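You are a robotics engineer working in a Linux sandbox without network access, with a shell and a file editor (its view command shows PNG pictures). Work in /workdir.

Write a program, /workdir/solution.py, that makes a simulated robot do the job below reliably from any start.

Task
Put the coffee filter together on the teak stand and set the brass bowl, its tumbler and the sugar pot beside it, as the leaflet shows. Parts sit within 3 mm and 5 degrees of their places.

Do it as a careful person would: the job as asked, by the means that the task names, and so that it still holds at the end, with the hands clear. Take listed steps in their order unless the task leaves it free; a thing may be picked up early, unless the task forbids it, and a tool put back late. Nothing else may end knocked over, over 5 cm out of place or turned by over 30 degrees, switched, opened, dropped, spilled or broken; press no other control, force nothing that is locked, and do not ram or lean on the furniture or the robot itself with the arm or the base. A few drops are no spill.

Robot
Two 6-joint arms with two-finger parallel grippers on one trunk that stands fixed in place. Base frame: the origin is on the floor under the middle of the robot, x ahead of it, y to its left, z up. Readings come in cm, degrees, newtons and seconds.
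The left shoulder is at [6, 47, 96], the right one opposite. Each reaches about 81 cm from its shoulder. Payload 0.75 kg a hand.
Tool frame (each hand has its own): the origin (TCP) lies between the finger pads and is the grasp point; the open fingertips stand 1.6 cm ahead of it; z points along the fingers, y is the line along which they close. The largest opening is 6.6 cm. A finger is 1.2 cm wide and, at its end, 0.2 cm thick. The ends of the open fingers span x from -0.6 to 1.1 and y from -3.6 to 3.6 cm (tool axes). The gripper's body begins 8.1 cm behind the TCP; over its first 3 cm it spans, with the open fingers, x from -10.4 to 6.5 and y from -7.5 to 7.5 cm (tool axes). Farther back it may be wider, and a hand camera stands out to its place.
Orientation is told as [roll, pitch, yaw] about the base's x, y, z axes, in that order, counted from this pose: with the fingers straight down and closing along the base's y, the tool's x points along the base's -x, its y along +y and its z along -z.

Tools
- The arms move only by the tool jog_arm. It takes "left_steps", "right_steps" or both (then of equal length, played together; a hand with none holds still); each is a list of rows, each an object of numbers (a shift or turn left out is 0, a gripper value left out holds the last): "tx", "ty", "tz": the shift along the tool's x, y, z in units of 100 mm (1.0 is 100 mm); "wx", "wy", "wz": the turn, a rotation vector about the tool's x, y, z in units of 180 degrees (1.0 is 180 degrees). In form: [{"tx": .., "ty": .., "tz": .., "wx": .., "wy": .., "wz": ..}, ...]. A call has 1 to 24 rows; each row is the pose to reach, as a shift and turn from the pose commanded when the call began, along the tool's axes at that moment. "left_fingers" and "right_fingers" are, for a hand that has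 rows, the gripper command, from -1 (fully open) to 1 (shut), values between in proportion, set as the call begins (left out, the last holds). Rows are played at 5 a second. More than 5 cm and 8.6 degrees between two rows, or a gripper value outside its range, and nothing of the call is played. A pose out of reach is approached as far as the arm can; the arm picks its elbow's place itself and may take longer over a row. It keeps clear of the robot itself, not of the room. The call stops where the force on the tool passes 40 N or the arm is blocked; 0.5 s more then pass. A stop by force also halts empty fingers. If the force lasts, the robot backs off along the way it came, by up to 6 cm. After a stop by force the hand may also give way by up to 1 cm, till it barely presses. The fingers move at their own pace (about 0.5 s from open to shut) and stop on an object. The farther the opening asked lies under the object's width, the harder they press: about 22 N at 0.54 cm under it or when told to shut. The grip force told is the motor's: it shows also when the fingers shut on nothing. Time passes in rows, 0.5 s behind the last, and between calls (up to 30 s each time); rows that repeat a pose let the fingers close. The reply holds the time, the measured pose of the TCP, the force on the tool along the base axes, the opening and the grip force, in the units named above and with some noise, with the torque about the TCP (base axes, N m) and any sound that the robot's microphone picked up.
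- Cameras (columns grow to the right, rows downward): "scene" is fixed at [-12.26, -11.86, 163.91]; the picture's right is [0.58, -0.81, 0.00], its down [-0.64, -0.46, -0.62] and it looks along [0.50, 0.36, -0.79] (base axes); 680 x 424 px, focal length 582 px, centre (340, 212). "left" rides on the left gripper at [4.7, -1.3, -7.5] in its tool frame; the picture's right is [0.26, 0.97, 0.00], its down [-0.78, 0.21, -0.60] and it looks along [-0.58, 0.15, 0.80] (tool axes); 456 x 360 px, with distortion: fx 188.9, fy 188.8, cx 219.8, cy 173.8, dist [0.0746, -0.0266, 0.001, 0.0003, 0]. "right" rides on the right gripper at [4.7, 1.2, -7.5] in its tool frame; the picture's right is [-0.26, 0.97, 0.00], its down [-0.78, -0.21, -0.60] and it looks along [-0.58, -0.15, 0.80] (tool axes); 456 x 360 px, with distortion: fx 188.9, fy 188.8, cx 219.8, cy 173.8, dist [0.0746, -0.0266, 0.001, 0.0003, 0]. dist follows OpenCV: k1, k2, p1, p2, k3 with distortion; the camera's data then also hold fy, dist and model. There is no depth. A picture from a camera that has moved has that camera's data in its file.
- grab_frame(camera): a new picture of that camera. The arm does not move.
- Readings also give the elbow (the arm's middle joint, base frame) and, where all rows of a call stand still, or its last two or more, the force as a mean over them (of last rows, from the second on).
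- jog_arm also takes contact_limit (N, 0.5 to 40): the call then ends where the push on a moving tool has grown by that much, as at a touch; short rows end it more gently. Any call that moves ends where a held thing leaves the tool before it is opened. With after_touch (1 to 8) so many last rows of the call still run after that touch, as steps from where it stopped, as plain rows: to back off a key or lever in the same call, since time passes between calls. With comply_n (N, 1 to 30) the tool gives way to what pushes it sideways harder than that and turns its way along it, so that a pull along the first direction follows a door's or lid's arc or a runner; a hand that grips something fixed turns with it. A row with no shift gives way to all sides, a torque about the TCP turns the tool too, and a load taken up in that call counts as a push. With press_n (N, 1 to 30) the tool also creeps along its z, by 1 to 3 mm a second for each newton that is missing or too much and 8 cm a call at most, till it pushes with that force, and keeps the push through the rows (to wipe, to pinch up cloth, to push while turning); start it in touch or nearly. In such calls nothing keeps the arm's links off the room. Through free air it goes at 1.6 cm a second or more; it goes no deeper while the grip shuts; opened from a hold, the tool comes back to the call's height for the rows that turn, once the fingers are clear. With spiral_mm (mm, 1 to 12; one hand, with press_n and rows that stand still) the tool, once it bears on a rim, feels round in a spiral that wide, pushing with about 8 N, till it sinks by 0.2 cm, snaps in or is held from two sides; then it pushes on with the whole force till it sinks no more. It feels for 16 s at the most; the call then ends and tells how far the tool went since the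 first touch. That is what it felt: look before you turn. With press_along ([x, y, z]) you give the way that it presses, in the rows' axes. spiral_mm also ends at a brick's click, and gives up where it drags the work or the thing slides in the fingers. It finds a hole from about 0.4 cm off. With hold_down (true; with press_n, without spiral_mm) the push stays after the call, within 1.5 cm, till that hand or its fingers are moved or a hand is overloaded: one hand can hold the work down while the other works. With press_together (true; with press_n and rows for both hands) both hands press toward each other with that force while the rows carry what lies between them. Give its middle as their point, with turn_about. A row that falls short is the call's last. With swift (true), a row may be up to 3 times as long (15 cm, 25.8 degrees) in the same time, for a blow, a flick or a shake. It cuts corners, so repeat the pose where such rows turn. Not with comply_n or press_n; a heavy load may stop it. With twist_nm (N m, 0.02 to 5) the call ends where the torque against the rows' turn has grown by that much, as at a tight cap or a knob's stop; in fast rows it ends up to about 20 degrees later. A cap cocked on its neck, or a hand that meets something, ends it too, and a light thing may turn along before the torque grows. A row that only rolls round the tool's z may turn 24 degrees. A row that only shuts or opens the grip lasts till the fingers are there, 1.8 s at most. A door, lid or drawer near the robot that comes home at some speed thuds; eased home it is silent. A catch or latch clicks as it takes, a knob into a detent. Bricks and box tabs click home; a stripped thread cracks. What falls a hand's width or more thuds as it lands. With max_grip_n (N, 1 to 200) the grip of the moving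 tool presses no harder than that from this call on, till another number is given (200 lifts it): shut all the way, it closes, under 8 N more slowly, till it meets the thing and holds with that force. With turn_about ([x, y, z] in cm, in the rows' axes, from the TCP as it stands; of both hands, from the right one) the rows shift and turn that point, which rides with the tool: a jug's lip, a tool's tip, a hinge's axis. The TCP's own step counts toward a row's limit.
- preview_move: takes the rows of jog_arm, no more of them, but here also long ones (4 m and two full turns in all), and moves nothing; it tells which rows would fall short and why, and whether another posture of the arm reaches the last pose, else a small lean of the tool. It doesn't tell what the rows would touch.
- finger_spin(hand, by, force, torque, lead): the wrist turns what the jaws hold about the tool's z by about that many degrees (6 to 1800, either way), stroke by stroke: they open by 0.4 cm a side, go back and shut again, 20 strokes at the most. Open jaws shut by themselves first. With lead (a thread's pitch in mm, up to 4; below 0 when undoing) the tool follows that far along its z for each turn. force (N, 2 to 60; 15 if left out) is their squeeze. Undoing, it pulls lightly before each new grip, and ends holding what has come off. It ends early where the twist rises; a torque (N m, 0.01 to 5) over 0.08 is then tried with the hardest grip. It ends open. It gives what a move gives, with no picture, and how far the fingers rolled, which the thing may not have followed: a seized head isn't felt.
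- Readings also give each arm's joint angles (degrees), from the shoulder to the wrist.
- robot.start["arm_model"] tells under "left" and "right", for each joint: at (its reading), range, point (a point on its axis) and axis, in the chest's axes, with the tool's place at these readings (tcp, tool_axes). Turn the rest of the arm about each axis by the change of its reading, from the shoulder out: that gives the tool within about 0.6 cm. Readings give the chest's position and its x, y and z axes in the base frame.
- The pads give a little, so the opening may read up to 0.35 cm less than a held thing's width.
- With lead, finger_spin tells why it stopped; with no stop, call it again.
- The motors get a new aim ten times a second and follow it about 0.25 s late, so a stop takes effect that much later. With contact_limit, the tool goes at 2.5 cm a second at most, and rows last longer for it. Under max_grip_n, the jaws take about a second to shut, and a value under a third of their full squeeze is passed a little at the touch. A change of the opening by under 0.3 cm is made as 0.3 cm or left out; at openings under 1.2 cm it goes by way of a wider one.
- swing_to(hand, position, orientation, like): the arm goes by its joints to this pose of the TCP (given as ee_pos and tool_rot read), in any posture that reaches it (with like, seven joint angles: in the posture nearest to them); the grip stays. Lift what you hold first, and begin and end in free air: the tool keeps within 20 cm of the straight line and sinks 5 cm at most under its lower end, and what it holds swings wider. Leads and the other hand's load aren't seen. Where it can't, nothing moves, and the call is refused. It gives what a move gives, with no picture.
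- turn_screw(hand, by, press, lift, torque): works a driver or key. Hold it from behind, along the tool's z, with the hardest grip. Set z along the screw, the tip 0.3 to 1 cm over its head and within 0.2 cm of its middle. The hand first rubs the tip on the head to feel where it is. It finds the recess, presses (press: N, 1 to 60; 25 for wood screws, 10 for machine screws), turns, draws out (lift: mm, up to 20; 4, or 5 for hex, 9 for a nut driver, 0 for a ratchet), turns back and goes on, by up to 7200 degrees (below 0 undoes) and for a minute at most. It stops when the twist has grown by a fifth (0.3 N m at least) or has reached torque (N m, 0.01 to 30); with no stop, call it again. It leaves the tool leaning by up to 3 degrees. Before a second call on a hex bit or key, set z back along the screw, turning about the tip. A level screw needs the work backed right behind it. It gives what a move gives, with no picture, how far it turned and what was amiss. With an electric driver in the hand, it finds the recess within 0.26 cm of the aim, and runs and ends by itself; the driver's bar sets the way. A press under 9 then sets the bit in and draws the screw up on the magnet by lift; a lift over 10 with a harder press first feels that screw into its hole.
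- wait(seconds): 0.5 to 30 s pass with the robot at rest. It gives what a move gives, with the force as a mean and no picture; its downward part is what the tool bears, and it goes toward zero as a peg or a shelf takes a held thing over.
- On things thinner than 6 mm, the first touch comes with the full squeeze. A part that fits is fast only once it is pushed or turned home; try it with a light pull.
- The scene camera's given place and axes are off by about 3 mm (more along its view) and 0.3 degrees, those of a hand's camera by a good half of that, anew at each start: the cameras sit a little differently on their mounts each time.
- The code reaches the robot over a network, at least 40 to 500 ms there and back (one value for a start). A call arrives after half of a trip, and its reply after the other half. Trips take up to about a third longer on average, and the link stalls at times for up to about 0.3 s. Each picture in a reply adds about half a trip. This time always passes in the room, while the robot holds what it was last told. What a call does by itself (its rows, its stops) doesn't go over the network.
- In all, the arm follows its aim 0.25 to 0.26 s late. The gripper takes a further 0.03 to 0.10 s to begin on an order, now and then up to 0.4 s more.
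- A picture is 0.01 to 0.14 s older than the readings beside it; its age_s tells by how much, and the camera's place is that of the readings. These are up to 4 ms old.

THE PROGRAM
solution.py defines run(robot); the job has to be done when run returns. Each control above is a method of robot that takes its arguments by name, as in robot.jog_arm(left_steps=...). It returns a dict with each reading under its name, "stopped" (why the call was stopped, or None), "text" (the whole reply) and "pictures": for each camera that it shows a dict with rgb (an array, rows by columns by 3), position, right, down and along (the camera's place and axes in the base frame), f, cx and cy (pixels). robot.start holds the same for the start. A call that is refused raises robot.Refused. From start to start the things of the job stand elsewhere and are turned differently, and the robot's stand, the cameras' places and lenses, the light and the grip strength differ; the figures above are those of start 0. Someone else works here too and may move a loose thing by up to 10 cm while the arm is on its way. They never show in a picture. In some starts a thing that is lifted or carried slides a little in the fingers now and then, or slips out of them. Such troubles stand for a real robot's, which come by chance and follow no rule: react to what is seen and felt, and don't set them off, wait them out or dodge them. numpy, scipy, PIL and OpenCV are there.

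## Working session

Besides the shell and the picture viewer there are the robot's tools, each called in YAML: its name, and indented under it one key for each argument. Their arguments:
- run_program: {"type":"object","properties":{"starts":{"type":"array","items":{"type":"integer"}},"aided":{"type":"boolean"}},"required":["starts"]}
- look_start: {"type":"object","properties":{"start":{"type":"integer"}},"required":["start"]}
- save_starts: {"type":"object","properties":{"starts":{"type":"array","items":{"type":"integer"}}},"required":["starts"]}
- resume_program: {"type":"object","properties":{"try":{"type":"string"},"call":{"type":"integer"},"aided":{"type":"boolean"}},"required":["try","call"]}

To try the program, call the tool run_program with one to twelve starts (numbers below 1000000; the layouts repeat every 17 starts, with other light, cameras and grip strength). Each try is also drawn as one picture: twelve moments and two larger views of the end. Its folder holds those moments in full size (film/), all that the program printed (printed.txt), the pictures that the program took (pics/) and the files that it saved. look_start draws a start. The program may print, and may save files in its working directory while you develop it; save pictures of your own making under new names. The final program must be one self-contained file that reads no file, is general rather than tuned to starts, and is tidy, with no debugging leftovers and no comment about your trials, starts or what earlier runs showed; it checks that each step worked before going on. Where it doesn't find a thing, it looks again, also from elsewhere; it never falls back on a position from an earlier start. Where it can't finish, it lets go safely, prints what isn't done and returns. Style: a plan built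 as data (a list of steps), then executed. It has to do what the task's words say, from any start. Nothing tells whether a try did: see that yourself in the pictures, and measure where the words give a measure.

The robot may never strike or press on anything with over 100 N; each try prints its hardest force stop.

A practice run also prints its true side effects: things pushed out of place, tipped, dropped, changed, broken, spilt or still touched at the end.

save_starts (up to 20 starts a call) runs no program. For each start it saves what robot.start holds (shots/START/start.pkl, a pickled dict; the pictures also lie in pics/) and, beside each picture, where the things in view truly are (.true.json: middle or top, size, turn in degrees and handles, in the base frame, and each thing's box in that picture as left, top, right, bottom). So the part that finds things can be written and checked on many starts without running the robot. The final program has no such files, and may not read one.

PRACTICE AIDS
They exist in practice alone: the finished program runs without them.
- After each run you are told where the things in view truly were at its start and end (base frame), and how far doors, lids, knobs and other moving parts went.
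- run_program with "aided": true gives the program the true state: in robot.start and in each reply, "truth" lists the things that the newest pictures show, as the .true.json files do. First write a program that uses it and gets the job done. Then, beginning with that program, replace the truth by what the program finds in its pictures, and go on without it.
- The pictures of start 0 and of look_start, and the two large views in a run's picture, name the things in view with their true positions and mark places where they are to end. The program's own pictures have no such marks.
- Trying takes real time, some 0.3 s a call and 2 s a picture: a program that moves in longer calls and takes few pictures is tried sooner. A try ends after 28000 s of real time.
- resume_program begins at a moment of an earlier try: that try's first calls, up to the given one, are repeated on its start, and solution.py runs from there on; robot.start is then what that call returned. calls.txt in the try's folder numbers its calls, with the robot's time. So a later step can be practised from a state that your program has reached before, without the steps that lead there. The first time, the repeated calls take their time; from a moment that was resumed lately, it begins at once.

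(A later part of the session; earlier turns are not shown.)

```bash
cd /workdir && cat src/3_vision.py src/4_search.py
```

```text
# ------------------------------------------------------------------------------------ vision

class Picture:
    """A picture with its lens; `pose` is the best knowledge of where it was taken from."""

    def __init__(self, data):
        self.rgb = data['rgb'].astype(np.float32)
        self.tone = cv2.GaussianBlur(np.sqrt(self.rgb + 4), (0, 0), 0.6)
        axes = np.array([data['right'], data['down'], data['along']]).T
        self.pose = frame(data['position'], Rotation.from_matrix(axes).as_matrix())
        self.focal = np.array([data['f'], data.get('fy', data['f'])])
        self.centre = np.array([data['cx'], data['cy']])
        self.distortion = data.get('dist', np.zeros(5))
        self.clear = np.zeros(self.rgb.shape[:2] + (2,), np.uint8)
        self.clear[3:-3, 3:-3] = 1

    def pixels(self, points):
        """Where points of the camera's frame show."""
        k1, k2, p1, p2 = self.distortion[:4]
        x, y = np.moveaxis(points[..., :2] / np.maximum(points[..., 2:], 0.05), -1, 0)
        r2 = np.minimum(x * x + y * y, 2.6)
        gain = 1 + k1 * r2 + k2 * r2 * r2
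        x, y = np.clip(x, -9, 9), np.clip(y, -9, 9)
        return self.centre + self.focal * np.stack(
            [x * gain + 2 * p1 * x * y + p2 * (r2 + 2 * x * x),
             y * gain + 2 * p2 * x * y + p1 * (r2 + 2 * y * y)], -1)

    def hide(self, corners, finger):
        """Marks a convex piece of a finger, given in the camera's frame, as blocking the view."""
        lines = np.linspace(corners[:, None], corners[None], 8).reshape(-1, 3)
        lines = lines[lines[:, 2] > 0.3]
        hull = cv2.convexHull(self.pixels(lines).round().astype(np.int32))
        mask = self.clear[..., finger].copy()
        cv2.fillConvexPoly(mask, hull, 0)
        self.clear[..., finger] = cv2.polylines(mask, [hull], True, 0, 7)

    def shows(self, pixels, before=False):
        """Which pixels show the room, or else a finger that the thing looked for lies before."""
        middle = np.array(self.rgb.shape[1::-1]) / 2
        return ((np.abs(pixels - middle) < middle - 3).all(-1)
                & ((sample(self.clear, pixels, cv2.INTER_NEAREST) > 0) | before).all(-1))


def sample(image, pixels, mode=cv2.INTER_LINEAR):
    return cv2.remap(image, pixels.astype(np.float32), None, mode)


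def covered(points, eye, shape, margin):
    """Which points the shape hides from the eye, all in the shape's frame."""
    radius, z = shape.discs.T
    rise = eye[2] - points[:, 2:]
    share = (z - points[:, 2:]) / np.where(np.abs(rise) < 1e-6, 1e-6, rise)
    crossing = points[:, None, :2] + share[..., None] * (eye - points)[:, None, :2]
    beyond = length(crossing) - radius
    between = (z > points[:, 2:] + 0.3) & (share > 0) & (share < 1)
    looks_in = (points[:, 2] > shape.floor) & ~(between & (beyond > -0.3)).any(1)
    return (between & (beyond < margin)).any(1) & ~looks_in


class EdgeFit:
    """Moves a shape until its edges lie on those of a picture.

    `view` maps a stack of parameter vectors to the shape's frames as the camera sees them, and
    `blockers` lists other shapes with such a frame.  A `held` shape is partly before the fingers.
    Afterwards `count` tells how many edge points show and `match` how well they fit, from 0 to 1.
    """

    def __init__(self, picture, shape, view, blockers=(), held=None):
        self.picture, self.shape, self.view = picture, shape, view
        self.blockers, self.held = blockers, held
        self.match, self.count = 0.0, 0

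    def linearise(self, values, root):
        """Lists the visible edge points and how each moves across its edge with the values."""
        views = self.view(np.vstack([values, values + 1e-3 * root.T]))
        eye = inverse(views[0])[:3, 3]
        lines = self.shape.edges(eye)
        points = np.vstack([line[:-1] for line, _ in lines])
        ahead = np.vstack([line[:-1] + 0.01 * np.diff(line, axis=0) for line, _ in lines])
        signs = np.concatenate([np.full(len(line) - 1, sign) for line, sign in lines])
        before = (self.shape.grip.before_fingers(points, self.held.place[1]) if self.held
                  else np.zeros((len(points), 2), bool))
        seen = carry(views, points)
        pixels = self.picture.pixels(seen)
        along = self.picture.pixels(carry(views[0], ahead)) - pixels[0]
        normals = along[:, ::-1] * [1, -1] / (length(along)[:, None] + 1e-12)
        slopes = ((pixels[1:] - pixels[0]) * normals).sum(-1).T / 1e-3
        shown = ((seen[0, :, 2] > 0.5 * length(seen[0])) & self.picture.shows(pixels[:1], before)[0]
                 & ~covered(points, eye, self.shape, -0.03))
        for other, view in self.blockers:
            back = inverse(view)
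            shown &= ~covered(carry(back, seen[0]), back[:3, 3], other, 0.2)
        self.at, self.normals, self.slopes, self.signs, self.before = (
            column[shown] for column in (pixels[0], normals, slopes, signs, before))

    def contrast(self, reach):
        """The edge strength at half-pixel offsets across each edge point."""
        offsets = np.arange(-reach - 0.75, reach + 0.76, 0.5)
        across = self.at[:, None] + offsets[:, None] * self.normals[:, None]
        sideways = 1.2 * self.normals[:, None, ::-1] * [1, -1]
        tone = sum(sample(self.picture.tone, across + k * sideways, cv2.INTER_CUBIC)
                   for k in (-1, 0, 1))
        slope = (tone[:, 3:] - tone[:, :-3]) / 4.5
        usable = self.picture.shows((across[:, 3:] + across[:, :-3]) / 2, self.before[:, None])
        usable &= self.signs[:, None] * slope[..., 1] >= 0
        return offsets[:-3] + 0.75, length(slope) * usable

    def search(self, scale, start):
        """Samples ever narrower clouds of changes for the one with the most edge under it."""
        reach = 3 * scale * np.percentile(length(self.slopes), 90)
        _, weights, axes = np.linalg.svd(self.slopes, full_matrices=False)
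        axes = axes[scale * weights > 0.15 * np.sqrt(len(self.at))]
        if reach < 3 or not len(axes):
            return 0
        offsets, strength = self.contrast(int(min(reach, 45)) + 2)
        strength = strength / (strength + 0.5)
        slopes, rows = self.slopes @ axes.T, np.arange(len(self.at))
        mean, cloud = np.zeros(len(axes)), np.eye(len(axes)) * scale ** 2
        random = np.random.default_rng(0)
        for _ in range(8):
            blur = np.sqrt(np.median(((slopes @ cloud) * slopes).sum(1)))
            smooth = gaussian_filter1d(strength, max(0.5, 0.5 * blur), axis=1)
            trials = random.multivariate_normal(mean, cloud, 2000)
            columns = np.clip(((trials @ slopes.T - offsets[0]) * 2).round(), 0, len(offsets) - 1)
            scores = smooth[rows, columns.astype(int)].sum(1)
            costs = 0.3 * (length(start + trials @ axes) / max(scale, 1)) ** 2
            best = trials[np.argsort(costs - scores)[:60]]
            mean, cloud = best.mean(0), 1.3 * np.atleast_2d(np.cov(best.T))
        return mean @ axes

    def refine(self, reach, start):
        """A robust least-squares step towards the nearest edges."""
        offsets, strength = self.contrast(reach + 0.5)
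        rows, last = np.arange(len(strength)), len(offsets) - 2
        peak = np.clip((strength * np.exp(-0.5 * (offsets / reach) ** 2)).argmax(1), 1, last)
        for _ in range(2):
            before, here, after = (strength[rows, peak + k] for k in (-1, 0, 1))
            peak = np.clip(peak + (after > here) - (before > here), 1, last)
        before, here, after = (strength[rows, peak + k] for k in (-1, 0, 1))
        trust = (here >= np.maximum(np.maximum(before, after), 0.15)) * here / (here + 0.4)
        bend = np.minimum(before - 2 * here + after, -1e-6)
        found = offsets[peak] + 0.25 * (before - after) / bend
        change = np.zeros(len(start))
        for _ in range(5):
            misses = found - self.slopes @ change
            weights = trust * np.clip(1 - (misses / reach) ** 2, 0, 1) ** 2 / 0.7 ** 2
            self.information = self.slopes.T @ (weights[:, None] * self.slopes) + np.eye(len(start))
            change = np.linalg.solve(self.information, self.slopes.T @ (weights * found) - start)
        self.support = trust * (np.abs(misses) < 1)
        return change

    def solve(self, values, covariance):
        """The best values and their covariance, looked for near first and then farther off."""
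        variances, axes = np.linalg.eigh(covariance)
        root = (axes * np.sqrt(np.abs(variances)))[:, variances > 1e-10]
        best, result = -np.inf, (values, covariance)
        for scales in ((0.3,), (1, 0.3), (2.5, 0.8, 0.3)):
            moved = np.zeros(root.shape[1])
            for stage, size in ([(self.search, scale) for scale in scales]
                                + [(self.refine, reach) for reach in (2.5, 2, 1.5, 1.5)]):
                self.linearise(values + root @ moved, root)
                if len(self.at) < 12:
                    break
                moved += stage(size, moved)
            else:
                score = (self.support - 0.3).sum() - 0.2 * moved @ moved
                if score > best:
                    best, self.count = score, len(self.at)
                    self.match = self.support.sum() / (self.count + 5)
                    result = values + root @ moved, root @ np.linalg.solve(self.information, root.T)
            if self.count < 30 or self.match > 0.7:
                break
        return result


def ramp(values, low, high):
    return np.clip((values - low) / (high - low), 0, 1)


class TopView:
    """A picture laid flat on a level plane over the table, with its colours told apart."""
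    per_cm = 3
    grid = np.moveaxis(np.mgrid[12:80:1 / per_cm, -50:62:1 / per_cm], 0, -1)

    def __init__(self, picture, height):
        self.picture = picture
        seen = carry(inverse(picture.pose), self.points(height))
        self.pixels = picture.pixels(seen).astype(np.float32)
        self.known = (picture.shows(self.pixels) & (seen[..., 2] > 0.5 * length(seen))).astype(np.float32)
        rgb = sample(cv2.GaussianBlur(picture.rgb, (0, 0), 0.7), self.pixels)
        red, green, blue = np.moveaxis(rgb, -1, 0)
        warmth = (red - blue) / (np.maximum(red, blue) + 3)
        hue = (green - blue) / np.maximum(red - blue, 2)
        wood = (warmth > 0.3) & (hue < 0.35) & (self.known > 0)
        light = green / (np.median(red[wood]) if wood.any() else 80)
        grey = ramp(np.abs(warmth + 0.07), 0.4, 0.25)
        self.colours = {
            'teak': ramp(warmth, 0.12, 0.25) * ramp(warmth, 0.85, 0.7)
            * ramp(hue, 0.27, 0.38) * ramp(hue, 0.72, 0.6),
            'brass': ramp(warmth, 0.6, 0.78) * ramp(hue, 0.3, 0.42),
            'steel': grey * ramp(light, 0.2, 0.4),
            'dark': ramp(light, 0.4, 0.2) * ramp(warmth, 0.6, 0.4),
            'white': grey * ramp(light, 0.9, 1.5)}

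    @classmethod
    def points(cls, height):
        return np.dstack([cls.grid, np.full(cls.grid.shape[:2], TABLE + height)])

    def offsets(self, reach):
        count = int(reach * self.per_cm)
        return np.mgrid[-count:count + 1, -count:count + 1] / self.per_cm

    def mean(self, values, region):
        """The mean over a region round every place; what isn't seen counts as zero."""
        return cv2.filter2D((values * self.known).astype(np.float32), -1,
                            (region / region.sum()).astype(np.float32),
                            borderType=cv2.BORDER_CONSTANT)

    def shifted(self, layer, offset):
        matrix = np.c_[np.eye(2), -offset[::-1] * self.per_cm]
        return cv2.warpAffine(layer, matrix, layer.shape[1::-1])

    def rim(self, radius):
        """How much brighter it is inside a circle round every place than outside, from -1 to 1."""
        tone, total = np.log(self.picture.rgb[..., 1] + 12), 0
        for direction in ring(1, 0, 24)[:-1, :2]:
            inner, outer = (sample(tone, self.shifted(self.pixels, direction * (radius + gap)))
                            for gap in (-0.17, 0.17))
            total += np.tanh((inner - outer) / 0.25) * self.shifted(self.known, direction * radius)
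        return total / 24


def stand_guesses(picture):
    """Poses of the stand that the teak colour suggests, the likeliest first."""
    view = TopView(picture, STAND.height)
    teak, (x, y) = view.colours['teak'], view.offsets(18)
    guesses = []
    for yaw in range(-90, 90, 5):
        cos, sin = np.cos(np.radians(yaw)), np.sin(np.radians(yaw))
        beyond = np.maximum(np.abs(cos * x + sin * y) - STAND.half_depth,
                            np.abs(cos * y - sin * x) - STAND.half_width)
        score = (view.mean(teak - 0.3, beyond < 0)
                 - view.mean(teak - 0.3, (beyond > 0.5) & (beyond < 3)))
        best = np.unravel_index(score.argmax(), score.shape)
        guesses.append((score[best], frame(np.r_[view.grid[best], TABLE], turn(UP * yaw))))
    return sorted(guesses, key=lambda guess: -guess[0])


def likeness(picture, part, level):
    """How much every place looks like the part standing at a level, and how much is in view."""
    height = part.rings[0][1]
    rims = [radius + bead for radius, z, bead, _ in part.rings if abs(z - height) < 0.3]
    radius = rims[0]
    view = TopView(picture, level + height)
    distance = np.hypot(*view.offsets(radius + 2))
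    colour = view.colours[part.colour]
    score = np.mean([sign * view.rim(size) for size, sign in zip(rims, (1, -1))], 0)
    score += 0.6 * view.mean(colour - 0.5, distance < rims[-1] - 0.25)
    if part.colour != 'dark':
        score -= 0.3 * view.mean(colour, (distance > radius + 0.4) & (distance < radius + 1.2))
    if part is LID:
        knob = TopView(picture, level + part.height - 0.4)
        score += 0.4 * (knob.mean(knob.colours['dark'], distance < 0.7)
                        - 0.5 * knob.mean(1, distance < 0.7))
    return cv2.dilate(score.astype(np.float32), None), view.mean(1, distance < radius + 0.5)


def joint_likeness(pictures, part, level):
    scores, shares = np.sum([likeness(picture, part, level) for picture in pictures], 0)
    return scores / np.maximum(shares + 0.1, 1)
```

```bash
cd /workdir && cat src/5_arm.py src/6_planning.py
```

```text
# --------------------------------------------------------------------------------------- arm

class Arm:
    """One arm, with running estimates of how it errs and of how its joints stick."""
    JOINTS = [0, 1, 3, 4, 5, 6]
    BASE, OFFSET, FLEX, PLAY, MOUNT = (slice(k, k + 6) for k in range(0, 30, 6))
    ERROR_SPREAD = np.array([1.5, 1.5, 0.7, 0.15, 0.15, 0.5,
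                             1, 1, 1, 2.5, 2.5, 2.5,
                             0, 0.15, 0.15, 0.5, 0.5, 0.5,
                             0.08, 0.08, 0.08, 0.12, 0.12, 0.12,
                             0.17, 0.17, 0.35, 0.2, 0.2, 0.2])
    FRICTION = np.array([0.3, 0.55, 0.38, 0.25, 0.15, 0.25])

    def __init__(self, robot, side):
        self.robot, self.side, self.sign = robot, side, 1 if side == 'left' else -1
        start = robot.start
        model, chest = start['arm_model'][side], np.array(start['chest position'])
        self.home, self.limits, pivots, axes = (np.array(model[key], float)[self.JOINTS]
                                                for key in ('at', 'range', 'point', 'axis'))
        self.pivots, self.axes = pivots + chest, axes / length(axes)[:, None]
        self.shoulder = self.pivots[1]
        self.home_tool = frame(model['tcp'] + chest, Rotation.from_matrix(
            np.transpose(model['tool_axes'])).as_matrix())
        self.errors, self.covariance = np.zeros(30), np.diag(self.ERROR_SPREAD ** 2)
        self.lead = np.c_[np.zeros((6, 2)), self.FRICTION]
        self.lead_covariance = np.tile(np.diag([0.15, 0.1, 0.08]) ** 2, (6, 1, 1))
        self.read(start)
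        self.mount = inverse(self.reading) @ Picture(start['pictures'][side]).pose
        self.parking = np.r_[self.shoulder + [19, -5 * self.sign, 14], 0, 0, 0]
        self.gate = np.r_[self.shoulder + [19, -20 * self.sign, 14], 0, 0, 0]
        self.last_seen, self.aim, self.held = self.joints, None, None
        self.mount_known = self.anchored = False

    def read(self, reply):
        self.reading = tool_frame(np.r_[reply[self.side + '_ee_pos'], reply[self.side + '_tool_rot']])
        self.opening = reply[self.side + '_opening']
        coarse = np.array(reply[self.side + '_joint angles'])[self.JOINTS]
        self.joints = self.solve(self.reading, coarse, lambda joints: self.chain(joints)[0])[0]

    def chain(self, joints):
        """The tool's frame, and the joints' pivots and axes, as the motors tell them."""
        link, pivots, axes = frame(np.zeros(joints.shape[:-1] + (3,))), [], []
        for k, (pivot, axis) in enumerate(zip(self.pivots, self.axes)):
            pivots.append(link[..., :3, :3] @ pivot + link[..., :3, 3])
            axes.append(link[..., :3, :3] @ axis)
            rotation = turn((joints[..., k:k + 1] - self.home[k]) * axis)
            link = link @ frame(pivot - rotation @ pivot, rotation)
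        return link @ self.home_tool, np.stack(pivots, -2), np.stack(axes, -2)

    def loads(self, joints):
        """Roughly the torque of gravity on each joint, in N m."""
        tool, pivots, axes = self.chain(joints)
        masses = ((0.8, pivots[..., 1:3, :].mean(-2), 1), (0.9, pivots[..., 3, :], 3),
                  (0.8, carry(tool, np.array([[-1.8, 0, -11]]))[..., 0, :], 5))
        return sum(-0.1 * mass * np.cross(axes, place[..., None, :] - pivots)[..., 2]
                   * (np.arange(6) <= last) for mass, place, last in masses)

    def tool(self, joints=None, errors=None):
        """Where the tool truly is."""
        joints = self.joints if joints is None else joints
        errors = self.errors if errors is None else errors
        bent = (joints + errors[..., self.OFFSET] + errors[..., self.PLAY]
                + errors[..., self.FLEX] * self.loads(joints))
        base = frame(self.shoulder) @ nudge(errors[..., self.BASE]) @ frame(-self.shoulder)
        return base @ self.chain(bent)[0]

    def camera_on_tool(self, errors):
        return self.mount @ nudge(errors[..., self.MOUNT])

    def camera(self, errors):
        return self.tool(errors=errors) @ self.camera_on_tool(errors)

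    def pose(self):
        """The true pose, with the yaw counted on so that it tells how the wrist is wound."""
        pose = tool_pose(self.tool())
        pose[5] += 360 * np.round((self.joints[5] - self.joints[0] - pose[5]) / 360)
        return pose

    def solve(self, targets, joints, forward):
        """Joint angles that bring `forward` to the targets, and how far it stays off."""
        for _ in range(25):
            now = forward(joints)
            miss = np.concatenate([targets[..., :3, 3] - now[..., :3, 3], 20 * np.radians(
                angles(targets[..., :3, :3] @ np.swapaxes(now[..., :3, :3], -1, -2)))], -1)
            if np.abs(miss).max() < 1e-3:
                break
            _, pivots, axes = self.chain(joints)
            rates = np.concatenate([np.cross(axes, now[..., None, :3, 3] - pivots), 20 * axes], -1)
            step = np.degrees(np.linalg.solve(rates @ np.swapaxes(rates, -1, -2) + 0.1 * np.eye(6),
                                              rates @ miss[..., None])[..., 0])
            joints = joints + step * 20 / np.maximum(20, np.abs(step).max(-1, keepdims=True))
        return joints, length(miss)

    def joints_for(self, poses):
        """Joint angles for true poses, and the room left to the nearest joint limit."""
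        targets = tool_frame(poses)
        wrist = targets[..., :3, 3] - 20 * targets[..., :3, 2] - self.shoulder
        waist = -bearing(wrist)
        guess = np.stack(np.broadcast_arrays(waist, 20, 70, 0, 80, waist + poses[..., 5]), -1)
        joints, miss = self.solve(targets, guess, self.tool)
        room = np.minimum(joints - self.limits[:, 0], self.limits[:, 1] - joints).min(-1)
        room = np.min([room, joints[..., 4] - 15, joints[..., 2] - 20], 0)
        return joints, np.where(miss < 0.02, room, -90)

    def anchor(self, camera):
        """Takes the likeliest errors that put the camera at this frame as a first estimate."""
        errors, noise = self.errors, np.diag(np.repeat([0.2, 0.4], 3) ** 2)
        for _ in range(3):
            misses = step_of(inverse(camera) @ self.camera(np.vstack([errors, errors + 1e-3 * np.eye(30)])))
            slopes = (misses[1:] - misses[0]).T / 1e-3
            errors = self.errors + self.covariance @ slopes.T @ np.linalg.solve(
                slopes @ self.covariance @ slopes.T + noise, slopes @ (errors - self.errors) - misses[0])
        self.errors = errors

    def doubt(self):
        """Takes back some trust in the estimate, so that a wrong one can be put right."""
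        spread = 0.2 * self.ERROR_SPREAD
        spread[self.MOUNT] = 0
        self.covariance, self.anchored = self.covariance + np.diag(spread ** 2), False

    def forget_play(self):
        """The play in the gears is taken up anew once the joints have moved."""
        keep = np.ones(30)
        keep[self.PLAY] = np.exp(-0.05 - np.abs(self.joints - self.last_seen).max() / 8)
        self.errors, self.last_seen = self.errors * keep, self.joints
        self.covariance = (self.covariance * np.outer(keep, keep)
                           + np.diag((1 - keep ** 2) * self.ERROR_SPREAD ** 2))

    def take_over(self):
        """Commands the pose where the arm stands, so that later rows count from a known one."""
        pose = tool_pose(self.reading)
        like = np.insert(self.joints, 2, 0.0)
        self.aim = self.reading
        with suppress(self.robot.Refused):
            self.read(self.robot.swing_to(hand=self.side, position=pose[:3].tolist(),
                                          orientation=pose[3:].tolist(), like=like.tolist()))

    def play(self, aims, opening=None):
        """Plays commanded frames as rows."""
        for first in range(0, len(aims), 24):
            steps = step_of(inverse(self.aim) @ aims[first:first + 24]) / np.repeat([10, 180], 3)
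            order = {self.side + '_steps': [dict(zip(('tx', 'ty', 'tz', 'wx', 'wy', 'wz'), row))
                                            for row in steps.tolist()]}
            if opening is not None:
                order[self.side + '_fingers'] = float(np.clip(1 - opening / 3.3, -1, 1))
            reply = self.robot.jog_arm(**order)
            self.aim = aims[first:first + 24][-1]
            self.read(reply)
            if reply['stopped'] or 'out of reach' in reply['text']:
                self.take_over()
                raise Trouble(f"the {self.side} arm was stopped: {reply['stopped']}")

    def grip(self, opening):
        if self.aim is None:
            self.take_over()
        self.play(np.array([self.aim] * 4), opening)

    def move(self, *waypoints, pace=3.0, free=True, opening=None):
        """Follows straight lines through true poses, leading each joint by its sag and friction."""
        if self.aim is None:
            self.take_over()
        poses = spaced([self.pose(), *waypoints], pace)
        joints, room = self.joints_for(poses)
        if room.min() < -12 or (np.clip(joints, *self.limits.T) != joints).any():
            raise Trouble(f'the {self.side} arm does not reach')
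        strides = np.diff(np.vstack([self.joints, joints]), axis=0)
        heading = np.clip(strides / 0.08, -1, 1)
        terms = np.stack([self.loads(joints), np.ones_like(joints), heading], -1)
        aims = joints + (terms * self.lead).sum(-1)
        before = self.joints
        self.play(self.chain(np.vstack([aims, aims[-1:]]))[0], opening)
        if free:
            self.learn_lead(terms[-1], aims[-1] - self.joints, np.abs(joints[-1] - before))

    def settle(self, target, tolerance, tries, point=(0, 0, 0)):
        """Repeats a small move until a point of the tool is where it should be; tells the miss."""
        for _ in range(tries):
            self.move(target, pace=1.5)
            miss = length(((self.tool() - tool_frame(target)) @ [*point, 1])[:3] * [1, 1, 0.6])
            if miss < tolerance:
                break
        return miss

    def lower(self, target, height):
        """Goes down from a height to just under a pose, in stages, and no farther once caught."""
        for level in np.linspace(height, -0.2, int(np.ceil((height + 0.2) / 1.6)) + 1)[1:]:
            self.move(raised(target, level), pace=0.4, free=False)
            if self.pose()[2] > target[2] + level + 0.6:
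                break

    def learn_lead(self, terms, lead, travel):
        for k in np.flatnonzero(travel > 0.1):
            covariance = self.lead_covariance[k] + np.diag([0, 0.02, 0.01]) ** 2
            noise = 0.15 + 0.03 * min(travel.max(), 10)
            gain = covariance @ terms[k] / (terms[k] @ covariance @ terms[k] + noise ** 2)
            self.lead[k] += gain * np.clip(lead[k] - terms[k] @ self.lead[k], -0.8, 0.8)
            self.lead_covariance[k] = covariance - np.outer(gain, terms[k] @ covariance)


def spaced(waypoints, pace):
    """Poses along the waypoints, `pace` cm or twice as many degrees apart, easing in and out."""
    waypoints = np.array(waypoints, float)
    legs = np.diff(waypoints, axis=0)
    rows = np.maximum(length(legs[:, :3]), length(legs[:, 3:]) / 2) / pace
    poses = []
    for start, leg, count in zip(waypoints, legs, rows):
        ends = [0.2, 0.7] if count > 1.5 else []
        middle = np.linspace(0.7 * bool(ends), count - 0.7 * bool(ends),
                             1 + int(np.ceil(count - 1.4 * bool(ends))))[1:]
        shares = np.r_[ends, middle, [count - 0.2, count] if ends else []] / max(count, 1e-9)
        poses += [start + share * leg for share in (shares if len(shares) else [1])]
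    return np.array(poses)


# ---------------------------------------------------------------------------------- planning

Grasp = namedtuple('Grasp', 'cost arm hold yaw')

HAND = np.array([[x, y, -9.7, 1.7] for x in (-1.4, 1.4) for y in (-6, -3, 0, 3, 6)]
                + [[4.8, y, -8.9, 1.9] for y in (-1.3, 1.3)]
                + [[-8.3, 0, -10.8, 2.4], [-7.5, 0, -13, 2.4], [-4.5, 0, -12, 2.4],
                   [0, 0, -13.5, 4], [0, 0, -17, 3.5], [0, 0, -20, 3.5]])
FINGER = np.array([[0.3, 0.1, 1.2, 0.5], [0.3, 0.4, -0.2, 0.75], [0.4, 0.8, -1.8, 1.1],
                   [0.4, 1.1, -3.5, 1.5], [0.7, 1.4, -5.8, 2.1]])


def planned_hold(part, lean, side):
    """The part's frame in the tool's when it is gripped with this lean, on this side."""
    grip = part.grip
    axes = tool_frame([0, 0, 0, -side * grip.roll, lean, 0])[:3, :3]
    across = axes[:, 1] * [1, 1, 0] / length(axes[:2, 1])
    contact = grip.height * UP + side * (part.radius - grip.width / 2) * across
    return inverse(frame(contact - axes @ grip.contact, axes))


def holding_poses(hold, place, yaws):
    """Tool poses at these yaws that have the held part upright with its foot on the place."""
    pose = tool_pose(inverse(hold))
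    yaws = np.asarray(yaws, float)
    poses = np.zeros(yaws.shape + (6,)) + pose
    poses[..., :3] = place + turn((yaws - pose[5])[..., None] * UP) @ pose[:3]
    poses[..., 5] = yaws
    return poses


class Space:
    """The room that the hand has among the parts.

    The leaflet and tall kitchen things stand behind and to the left of the working area, so the
    hand keeps within that area or above them, as far as it can.
    """
    TALL, PLATFORM_TOP, PLATFORM_FRONT = 28.0, 83.0, 23.0

    def __init__(self, stand, bodies):
        self.stand, self.bodies = stand, bodies
        places = carry(inverse(stand.pose), np.array([body.place for body in bodies.values()]))
        self.back = STAND.half_depth + 2.5
        self.left = max(places[:, 1].max() + 3.5, STAND.half_width + 9)
        self.front = min(places[:, 0].min(), -12) - 5

    def judge(self, arm, poses, opening, touching=None, hold=None):
        """For each pose: room to the joint limits, gap to things, and overhang out of the area.

        The fingers may touch what stands at the place `touching`; `hold` is a carried body.
        """
        joints, room = arm.joints_for(poses)
        tools, pivots = tool_frame(poses), arm.chain(joints)[1]
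        balls = np.vstack([(FINGER + [0, opening / 2, 0, 0]) * [1, side, 1, 1] for side in (-1, 1)]
                          + [HAND])
        if hold:
            balls = np.vstack([balls, np.c_[carry(hold.pose, ring(hold.shape.radius, 0, 10)), np.zeros(11)]])
        forearm = np.moveaxis(np.linspace(pivots[..., 4, :], pivots[..., 2, :], 7)[1:], 0, -2)
        centres = np.concatenate([carry(tools, balls[:, :3]), forearm], -2)
        radii = np.r_[balls[:, 3], np.full(6, 3.0)]
        x, y, z = np.moveaxis(carry(inverse(self.stand.pose), centres), -1, 0)
        gaps = [z, length(np.maximum(0, np.stack([np.abs(x) - STAND.half_depth,
                                                  np.abs(y) - STAND.half_width, z - STAND.height], -1))),
                np.maximum(centres[..., 0] - self.PLATFORM_FRONT, centres[..., 2] - self.PLATFORM_TOP)]
        for part, body in self.bodies.items():
            offset = centres - body.place
            gaps.append(np.hypot(np.maximum(0, length(offset[..., :2]) - part.radius),
                                 np.maximum(0, offset[..., 2] - part.height)))
            if touching is not None and length((body.place - touching)[:2]) < 1.5:
                gaps[-1][..., :2 * len(FINGER)] = 9
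        gaps = np.min(gaps, 0)
        if touching is not None:
            gaps[..., :2 * len(FINGER)] += 0.5
        beyond = np.maximum(x - self.back, np.minimum(y - self.left, x - self.front))
        overhang = np.minimum(beyond, self.TALL - z) + radii
        return room, (gaps - radii).min(-1), np.maximum(0, overhang.max(-1))

    def best_yaw(self, arm, hold, part, place, rise, opening, squareness):
        """The lowest cost of holding the part at a place and `rise` above it, and its yaw."""
        yaws = bearing(place - arm.shoulder) + np.arange(-120, 121, 10)
        heights = np.linspace([0], [max(rise, part.clearance)], 3)
        column = raised(holding_poses(hold, place, yaws), heights)
        room, gap, overhang = self.judge(arm, column, opening, place)
        room, gap, overhang = room.min(0), gap.min(0), overhang.max(0)
        askew = yaws - angles(self.stand.pose[:3, :3])[2]
        costs = (100 * (room < 3) + 0.1 * np.maximum(0, 12 - room)
                 + 100 * (gap < 0.1) + 2 * np.maximum(0, 1.5 - gap) ** 2
                 + overhang + 0.5 * overhang ** 2 + squareness * (askew / 45) ** 2)
        return costs.min(), yaws[costs.argmin()]

    def best_grasp(self, arms, part, goal, rise):
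        """The cheapest grasp that serves both where the part is and at its goal, if any."""
        grasps, grip, place = [], part.grip, self.bodies[part].place
        sides = (-1, 1) if grip.kind == 'wall' else (0,)
        for arm, lean, side in itertools.product(arms, range(10, -41, -5), sides):
            hold = planned_hold(part, lean, side)
            cost, yaw = self.best_yaw(arm, hold, part, place, HOVER, grip.gape, 0.1)
            if cost < 100:
                cost += self.best_yaw(arm, hold, part, goal, rise, grip.slack, 0.5)[0]
            grasps.append(Grasp(cost + (lean / 25) ** 2, arm, hold, yaw))
        return min(grasps, key=lambda grasp: grasp.cost)

    def route(self, arm, goal, opening):
        """Waypoints to a pose, as low and as direct as the things on the way allow."""
        start = arm.pose()
        _, gaps, overhangs = self.judge(arm, np.array([start, goal]), opening, hold=arm.held)
        floor, options = max(start[2], goal[2]), []
        for height, inward in itertools.product(np.arange(floor, max(floor, 111) + 0.1, 2.5), (0, 4, 9)):
            ends = np.array([start, goal])
            outward = ends[:, :2] - arm.shoulder[:2]
            ends[:, :2] -= inward * outward / length(outward)[:, None]
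            ends[:, 2] = height
            room, gap, overhang = self.judge(arm, spaced([start, *ends, goal], 2), opening, hold=arm.held)
            fault = (100 * (room.min() < 2) + 5 * max(0, min(2, *gaps) - 0.2 - gap.min())
                     + 3 * max(0, overhang.max() - overhangs.max() - 0.2))
            options.append((fault + 0.01 * (height + inward), [*ends, goal]))
            if fault == 0:
                break
        return min(options, key=lambda option: option[0])[1]
```

```bash
cd /workdir && cat src/7_workplace.py src/8_job.py
```

```text
# --------------------------------------------------------------------------------- workplace

class Workplace:
    """What is known of the table, and the ways of looking that keep it up to date."""
    # Viewpoints as (arm, x and y from the stand's middle, height, yaw).
    SURVEY = [(1, -7, -14, 30, 0), (1, -7, 0, 27, 20), (0, -7, 12, 30, 0), (0, -7, -4, 27, -20),
              (0, -14, 16, 31, 25), (0, 0, 8, 33, -40), (1, -14, -18, 31, -25), (1, 0, -8, 33, 40)]
    # Spreads of the pose: of the stand, which slides easily, and of parts.
    CREEP = [0.06, 0.06, 0, 0, 0, 0.15]
    STANDING = [0.4, 0.4, 0.02, 0, 0, 0]
    PERCHED = [0.3, 0.3, 0.3, 3, 3, 0]
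    SEATED = [0.05, 0.05, 0.02, 0, 0, 0]

    def __init__(self, robot):
        self.robot = robot
        self.arms = [Arm(robot, 'left'), Arm(robot, 'right')]
        self.stand, self.space, self.working = None, None, None
        self.bodies, self.seated = {}, set()

    def grab(self, camera):
        return Picture(self.robot.grab_frame(camera=camera)['pictures'][camera])

    def snap(self, arm):
        """A picture from the hand, placed by the arm's estimate and with the fingers masked."""
        picture, fingers = self.grab(arm.side), Fingers(arm.opening)
        arm.forget_play()
        if arm.opening > WIDE_OPEN - 0.1 and not arm.mount_known:
            fit = EdgeFit(picture, fingers, lambda errors: inverse(arm.camera_on_tool(errors)))
            result = fit.solve(arm.errors, arm.covariance)
            if fit.match > 0.45:
                (arm.errors, arm.covariance), arm.mount_known = result, True
        for finger, side in enumerate((-1, 1)):
            for hull in fingers.hulls(side):
                picture.hide(carry(inverse(arm.camera_on_tool(arm.errors)), hull), finger)
        picture.pose = arm.camera(arm.errors)
        return picture

    def measure(self, arm, picture, parts=()):
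        """Fits the load, the stand and the parts, which corrects the arm too; returns the fits."""
        bodies = [body for body in (arm.held, self.stand) if body]
        bodies += [self.bodies[part] for part in parts]
        spreads = np.concatenate([body.spread for body in bodies])
        values = np.r_[arm.errors, np.zeros(len(spreads))]
        covariance = block_diag(arm.covariance, np.diag(spreads ** 2))

        def pose(values, body):
            if body not in bodies:
                return body.pose
            return body.moved(values[..., 30 + 6 * bodies.index(body):][..., :6])

        def view(values, body):
            if body is arm.held:
                return inverse(arm.camera_on_tool(values[..., :30])) @ pose(values, body)
            seen = inverse(arm.camera(values[..., :30]))
            if body.shape in self.seated:
                seen = seen @ pose(values, self.stand) @ inverse(self.stand.pose)
            return seen @ pose(values, body)

        fits = {}
        for body in bodies:
            blockers = [(other.shape, view(values, other))
                        for other in (arm.held, *self.bodies.values()) if other not in (None, body)]
            fit = fits[body.shape] = EdgeFit(picture, body.shape, partial(view, body=body),
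                                             blockers, body if body is arm.held else None)
            result = fit.solve(values, covariance)
            if fit.match > 0.4:
                values, covariance = result
        arm.errors, arm.covariance = values[:30], covariance[:30, :30]
        picture.pose = arm.camera(arm.errors)
        for body in bodies:
            if body is not self.stand:
                body.pose = pose(values, body)
        self.shift_stand(pose(values, self.stand))
        return fits

    def shift_stand(self, pose):
        for part in self.seated:
            self.bodies[part].pose = pose @ inverse(self.stand.pose) @ self.bodies[part].pose
        self.stand.pose = pose

    def draw_back(self, arm):
        """Brings the hand from wherever it starts to its parking place, keeping it high."""
        outward = arm.pose()[:2] - arm.shoulder[:2]
        near = arm.parking.copy()
        near[:2] = arm.shoulder[:2] + 22 * outward / length(outward)
        near[5] = bearing(outward) / 2
        arm.move(near, arm.parking, opening=WIDE_OPEN)

    def go(self, arm, goal, opening=None):
        """Travels to a pose over the table, with the other arm out of the way."""
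        if self.working is not arm:
            self.park()
            self.working = arm
            arm.move(arm.gate, opening=opening)
        waypoints = self.space.route(arm, goal, opening or arm.opening) if self.space else [goal]
        arm.move(*waypoints, pace=2.5 if arm.held else 3.0, opening=opening)

    def park(self):
        arm = self.working
        if arm:
            self.go(arm, arm.gate)
            arm.move(arm.parking)
            self.working = None

    def view(self, arm, place, height, yaw=0):
        """A picture of the place from as steeply above as the arm reaches, clear of the fingers."""
        pitches, shares = np.mgrid[10:-50:-10, 1:0.4:-0.1].T.reshape(-1, 2).T
        poses = np.array([[0, 0, TABLE + height, 0, pitch, yaw] for pitch in pitches], float)
        tools = tool_frame(poses)
        eyes, sights = (tools @ arm.mount)[:, :3, 3], tools[:, :3, :3] @ [-0.21, 0, 1]
        poses[:, :2] = (arm.shoulder + np.outer(shares, place - arm.shoulder)
                        - eyes - sights * (place[2] - eyes[:, 2:]) / sights[:, 2:])[:, :2]
        self.go(arm, poses[(arm.joints_for(poses)[1] > 6).argmax()], WIDE_OPEN)
        return self.snap(arm)

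    def stand_in(self, picture, spread=(1, 1, 1, 3, 3, 3)):
        """The stand's pose as a picture shows it, or None."""
        best, room = (0.55, None), inverse(picture.pose)
        for _, guess in stand_guesses(picture)[:3]:
            blockers = [(part, room @ guess @ inverse(self.stand.pose) @ body.pose
                         if part in self.seated else room @ body.pose)
                        for part, body in self.bodies.items()]
            fit = EdgeFit(picture, STAND, lambda steps: room @ guess @ nudge(steps), blockers)
            step, _ = fit.solve(np.zeros(6), np.diag(spread) ** 2)
            if fit.count > 120 and fit.match > best[0]:
                best = (fit.match, guess @ nudge(step))
        return best[1]

    def find_stand(self):
        """Finds the stand with the scene camera or, failing that, with a hand's."""
        pose = self.stand_in(self.grab('scene'), [1, 1, 0, 0, 0, 3])
        for arm, (x, y) in itertools.product(self.arms, ((46, 8), (52, 0), (42, 20), (42, -12))):
            if pose is None:
                pose = self.stand_in(self.view(arm, np.array([x, y * arm.sign, TABLE + 3]), 32))
        if pose is None:
            raise Trouble('the stand is not to be seen')
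        self.stand = Body(STAND, flat_on_table(pose), self.CREEP)

    def locate(self, arm, picture):
        """Finds from the stand where a picture was taken; tells whether that worked."""
        seen = None if arm.anchored else self.stand_in(picture)
        if seen is not None:
            ends = np.array([[0, -STAND.half_width, 0], [0, STAND.half_width, 0]])
            moved = length(carry(seen, ends) - carry(self.stand.pose, ends)).max()
            if self.space and moved > 2:
                self.shift_stand(flat_on_table(seen))
            arm.anchor(self.stand.pose @ inverse(seen) @ picture.pose)
        arm.anchored = self.measure(arm, picture)[STAND].match > 0.5
        return arm.anchored

    def recognise(self, pictures, parts):
        """Places the parts where the pictures agree on them, the surest first; returns the rest."""
        x, y, _ = np.moveaxis(carry(inverse(self.stand.pose), TopView.points(0)), -1, 0)
        on_stand = (np.abs(x) < STAND.half_depth) & (np.abs(y) < STAND.half_width)
        maps = {part: np.where(on_stand, joint_likeness(pictures, part, STAND.height),
                               joint_likeness(pictures, part, 0)) for part in parts}
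        taken = [body for part, body in self.bodies.items() if part not in parts]
        while maps:
            for (part, scores), body in itertools.product(maps.items(), taken):
                apart = 0.7 * (part.radius + body.shape.radius)
                scores[length(TopView.grid - body.place[:2]) < apart] = -1
            part = max(maps, key=lambda part: maps[part].max() - part.sure)
            if maps[part].max() < part.sure:
                break
            cell = np.unravel_index(maps.pop(part).argmax(), on_stand.shape)
            level, spread = (STAND.height, self.PERCHED) if on_stand[cell] else (0, self.STANDING)
            self.bodies[part] = Body(part, frame(TopView.points(level)[cell]), spread)
            taken = [self.bodies[part]]
        return list(maps)

    def survey(self, parts):
        """Looks from one viewpoint after the other until all the parts are recognised."""
        pictures, missing = [], parts
        for count, (side, x, y, height, yaw) in enumerate(self.SURVEY):
            arm = self.arms[side]
            picture = self.view(arm, carry(self.stand.pose, np.array([[x, y, 3]]))[0], height, yaw)
            if self.locate(arm, picture):
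                pictures.append(picture)
            if count % 2 and count > 2 and len(pictures) > 1:
                missing = self.recognise(pictures, parts)
                if not missing and all(arm.anchored for arm in self.arms):
                    break
        note('survey', len(pictures), [part.name for part in missing])
        if len(pictures) < 2:
            self.stand = None if self.space is None else self.stand
            raise Trouble('the stand is not to be seen from the hands')
        self.space = Space(self.stand, self.bodies)


# --------------------------------------------------------------------------------------- job

class Job(Workplace):
    """Carries out a plan, looking round anew and trying again after every setback."""
    SETBACKS = 6
    # Where a part is tried, from the middle of its seat, until it goes in.
    TRIALS = [np.zeros(3), np.zeros(3), *ring(0.15, 0, 4)[:-1]]

    def __init__(self, robot, plan):
        super().__init__(robot)
        self.plan, self.lifted, self.origin = plan, set(), None

    def goal(self, step):
        """Where the part's foot is to end: a seat that doesn't guide it counts only by half."""
        y = STAND.recesses[step.recess][0]
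        place = carry(self.stand.pose, np.array([[0, y, step.level]]))[0]
        if step.seat:
            place[:2] += (1 if step.depth else 0.5) * (self.bodies[step.seat].place - place)[:2]
        return place

    def rise(self, step):
        """How far above its goal a part is first held, clear of its seat's rim."""
        rim = self.bodies[step.seat].place[2] + step.seat.height if step.seat else 0
        return max(rim - self.goal(step)[2], step.depth) + 2.5

    def fits_seat(self, step, pose):
        off = pose[:3, 3] - self.goal(step)
        note('   off', off, tilt_of(pose))
        return (abs(off[2]) < 0.28 and tilt_of(pose) < 3.5
                and length(off[:2]) < (0.3 if step.depth else 0.17))

    def sight(self, arm, part):
        """Measures a part that should lie under the hand."""
        fits = self.measure(arm, self.snap(arm), [part])
        note('sight', part.name, told(fits), self.bodies[part].place)
        if fits[part].match < 0.45 or fits[part].count < 20:
            raise Trouble(f'the {part.name} is not where it was')

    def check_load(self, arm, step=None):
        """Measures how the part sits in the hand and, at a step's goal, where the hand is."""
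        part = arm.held.shape
        if abs(arm.opening - part.grip.width) > 0.4:
            raise Trouble(f'the {part.name} is not properly in the hand')
        fits = self.measure(arm, self.snap(arm), [step.seat] if step and step.seat else [])
        now = arm.tool() @ arm.held.pose
        note('load', told(fits), now[:3, 3], tilt_of(now), arm.held.place, arm.opening)
        if fits[part].match < 0.4 and fits[part].count > 30:
            raise Trouble(f'the {part.name} is not seen in the hand')
        if step and fits[STAND].match < 0.4:
            raise Trouble('the stand is not where it was')
        return now

    def pick_up(self, step):
        part, grip = step.part, step.part.grip
        if part not in self.bodies:
            raise Trouble(f'the {part.name} is not to be seen')
        body = self.bodies[part]
        cost, arm, hold, yaw = self.space.best_grasp(self.arms, part, self.goal(step), self.rise(step))
        note('grasp', part.name, cost, arm.side, holding_poses(hold, body.place, yaw))
        if cost > 100:
            raise Trouble(f'no grasp serves for the {part.name}')

        def foot():
            return body.place + grip.height * (body.pose[:3, 2] - UP)

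        def grasp(height):
            return holding_poses(hold, foot() + height * UP, yaw)

        self.go(arm, grasp(HOVER), WIDE_OPEN)
        self.sight(arm, part)
        arm.settle(grasp(part.clearance), 0.15, 2)
        self.sight(arm, part)
        arm.grip(grip.gape)
        arm.settle(grasp(part.clearance), 0.1, 2)
        miss = arm.settle(grasp(0), 0.12, 3)
        note('at grasp', miss)
        if miss > 0.5:
            raise Trouble(f'the fingers did not get round the {part.name}')
        arm.grip(0)
        if abs(arm.opening - grip.width) > 0.4:
            raise Trouble(f'the fingers did not close on the {part.name}')
        held = inverse(arm.tool()) @ frame(foot())
        held[1, 3] = hold[1, 3]
        arm.held, self.origin = Body(part, held, grip.play, grip.contact), arm.pose()
        del self.bodies[part]
        self.lifted.add(part)
        arm.move(raised(arm.pose(), 2.0), pace=1.0)
        self.check_load(arm)
        return arm

    def put_down(self, arm, step):
        part, held, rise = step.part, arm.held, self.rise(step)
        cost, yaw = self.space.best_yaw(arm, held.pose, part, self.goal(step), rise, part.grip.slack, 0.5)
        if cost > 100:
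            raise Trouble(f'the {part.name} cannot be set down as it is held')

        def over(offset):
            return holding_poses(held.pose, self.goal(step) + offset, yaw)

        self.go(arm, over(rise * UP))
        self.check_load(arm, step)
        drift, start = np.zeros(3), step.depth + 0.35
        for trial in self.TRIALS:
            aim = trial * bool(step.depth) - drift
            arm.settle(over(aim + start * UP), 0.15, 2, held.place)
            self.check_load(arm, step)
            miss = arm.settle(over(aim + start * UP), 0.06, 6, held.place)
            arm.lower(over(aim), start)
            now = self.check_load(arm, step)
            note('seat', miss, aim)
            if self.fits_seat(step, now):
                return self.let_go(arm, step)
            drift = 0.5 * np.clip(now[:3, 3] - self.goal(step) - aim, -0.2, 0.2) * [1, 1, 0]
        raise Trouble(f'the {part.name} does not go into its seat')

    def let_go(self, arm, step):
        part = step.part
        self.bodies[part] = Body(part, frame((arm.tool() @ arm.held.pose)[:3, 3]), self.PERCHED)
        self.release(arm, part)
        if not self.approve(arm, self.snap(arm), step):
            raise Trouble(f'the {part.name} is not seen to sit right')

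    def release(self, arm, part):
        """Opens the fingers a little and lifts them clear of the part."""
        arm.grip(max(part.grip.slack, arm.opening))
        arm.held = None
        if arm.pose()[2] < TABLE + 20:
            arm.move(raised(arm.pose(), part.clearance), pace=1.5)

    def approve(self, arm, picture, step):
        """Measures a part at its goal and counts it as seated if it is."""
        part, body = step.part, self.bodies[step.part]
        fits = self.measure(arm, picture, [part])
        note('approve', part.name, told(fits))
        middle = body.place + part.rings[0][1] * (body.pose[:3, 2] - UP)
        if min(fits[part].match, fits[STAND].match) < 0.42 or not self.fits_seat(step, frame(middle, body.pose[:3, :3])):
            return False
        self.bodies[part] = Body(part, frame(np.r_[middle[:2], self.goal(step)[2]]), self.SEATED)
        self.seated.add(part)
        return True

    def inspect(self, step):
        """Looks straight down on a part's goal; tells whether it is there, seated or not."""
        part, goal = step.part, self.goal(step)
        arm = self.working or self.arms[0]
        if length((goal - arm.shoulder)[:2]) > 66:
            arm = min(self.arms, key=lambda arm: length(goal - arm.shoulder))
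        picture = self.view(arm, goal + part.height * UP, 25)
        self.seated.discard(part)
        if not self.locate(arm, picture):
            return False
        near = length(TopView.grid - self.goal(step)[:2]) < 1.5
        scores = np.where(near, joint_likeness([picture], part, step.level), -1)
        note('inspect', part.name, scores.max())
        if scores.max() < 0.75 * part.sure:
            return False
        cell = np.unravel_index(scores.argmax(), scores.shape)
        self.bodies[part] = Body(part, frame(TopView.points(step.level)[cell]), self.PERCHED)
        self.approve(arm, picture, step)
        return True

    def free_hand(self, part):
        """Sets what is still in the hand back where it came from, and draws the fingers up."""
        arm = self.working
        if arm and arm.held and arm.opening > 0.15:
            self.go(arm, raised(self.origin, 2.5))
            arm.lower(self.origin, 2.5)
            self.bodies[part] = Body(part, frame((arm.tool() @ arm.held.pose)[:3, 3]), self.PERCHED)
        if arm:
            self.release(arm, part)

    def look_round(self, step):
        """Finds out how everything stands, at the start and after a setback at this step."""
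        self.free_hand(step.part)
        if self.stand is None:
            for arm in self.arms[::-1]:
                self.draw_back(arm)
            self.working = None
            self.find_stand()
        for arm in self.arms:
            arm.doubt()
        if step.part not in self.lifted or not self.inspect(step):
            self.survey([step.part for step in self.undone()])

    def undone(self):
        return [step for step in self.plan if step.part not in self.seated]

    def final_check(self):
        """Looks once more at the topmost part in each recess."""
        for step in reversed({step.recess: step for step in self.plan}.values()):
            self.inspect(step)
            if step.part not in self.seated:
                raise Trouble(f'the {step.part.name} is no longer in its place')

    def carry_out(self):
        setbacks, unsure, step = Counter(), True, self.plan[0]
        while self.undone() and setbacks[step] < self.SETBACKS:
            step = self.undone()[0]
            try:
                if unsure:
                    self.look_round(step)
                else:
                    self.put_down(self.pick_up(step), step)
                unsure = False
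                if not self.undone():
                    self.final_check()
            except (Trouble, self.robot.Refused) as trouble:
                print(f'Setback: {trouble}')
                note('SETBACK', trouble)
                setbacks[step] += 1
                unsure = True
        try:
            if self.undone():
                self.free_hand(step.part)
            self.park()
        except (Trouble, self.robot.Refused) as trouble:
            print(f'The hand could not be drawn clear: {trouble}')
        undone = ', '.join(step.part.name for step in self.undone())
        print(f'Not done: {undone}' if undone else 'All parts are in their places.')


def told(fits):
    return ' '.join(f'{shape.name[:5]} {fit.match:.2f}/{fit.count}' for shape, fit in fits.items())


def note(*items):
    print(*(np.round(item, 2) if isinstance(item, (float, np.ndarray)) else item for item in items))


def run(robot):
    Job(robot, PLAN).carry_out()
```

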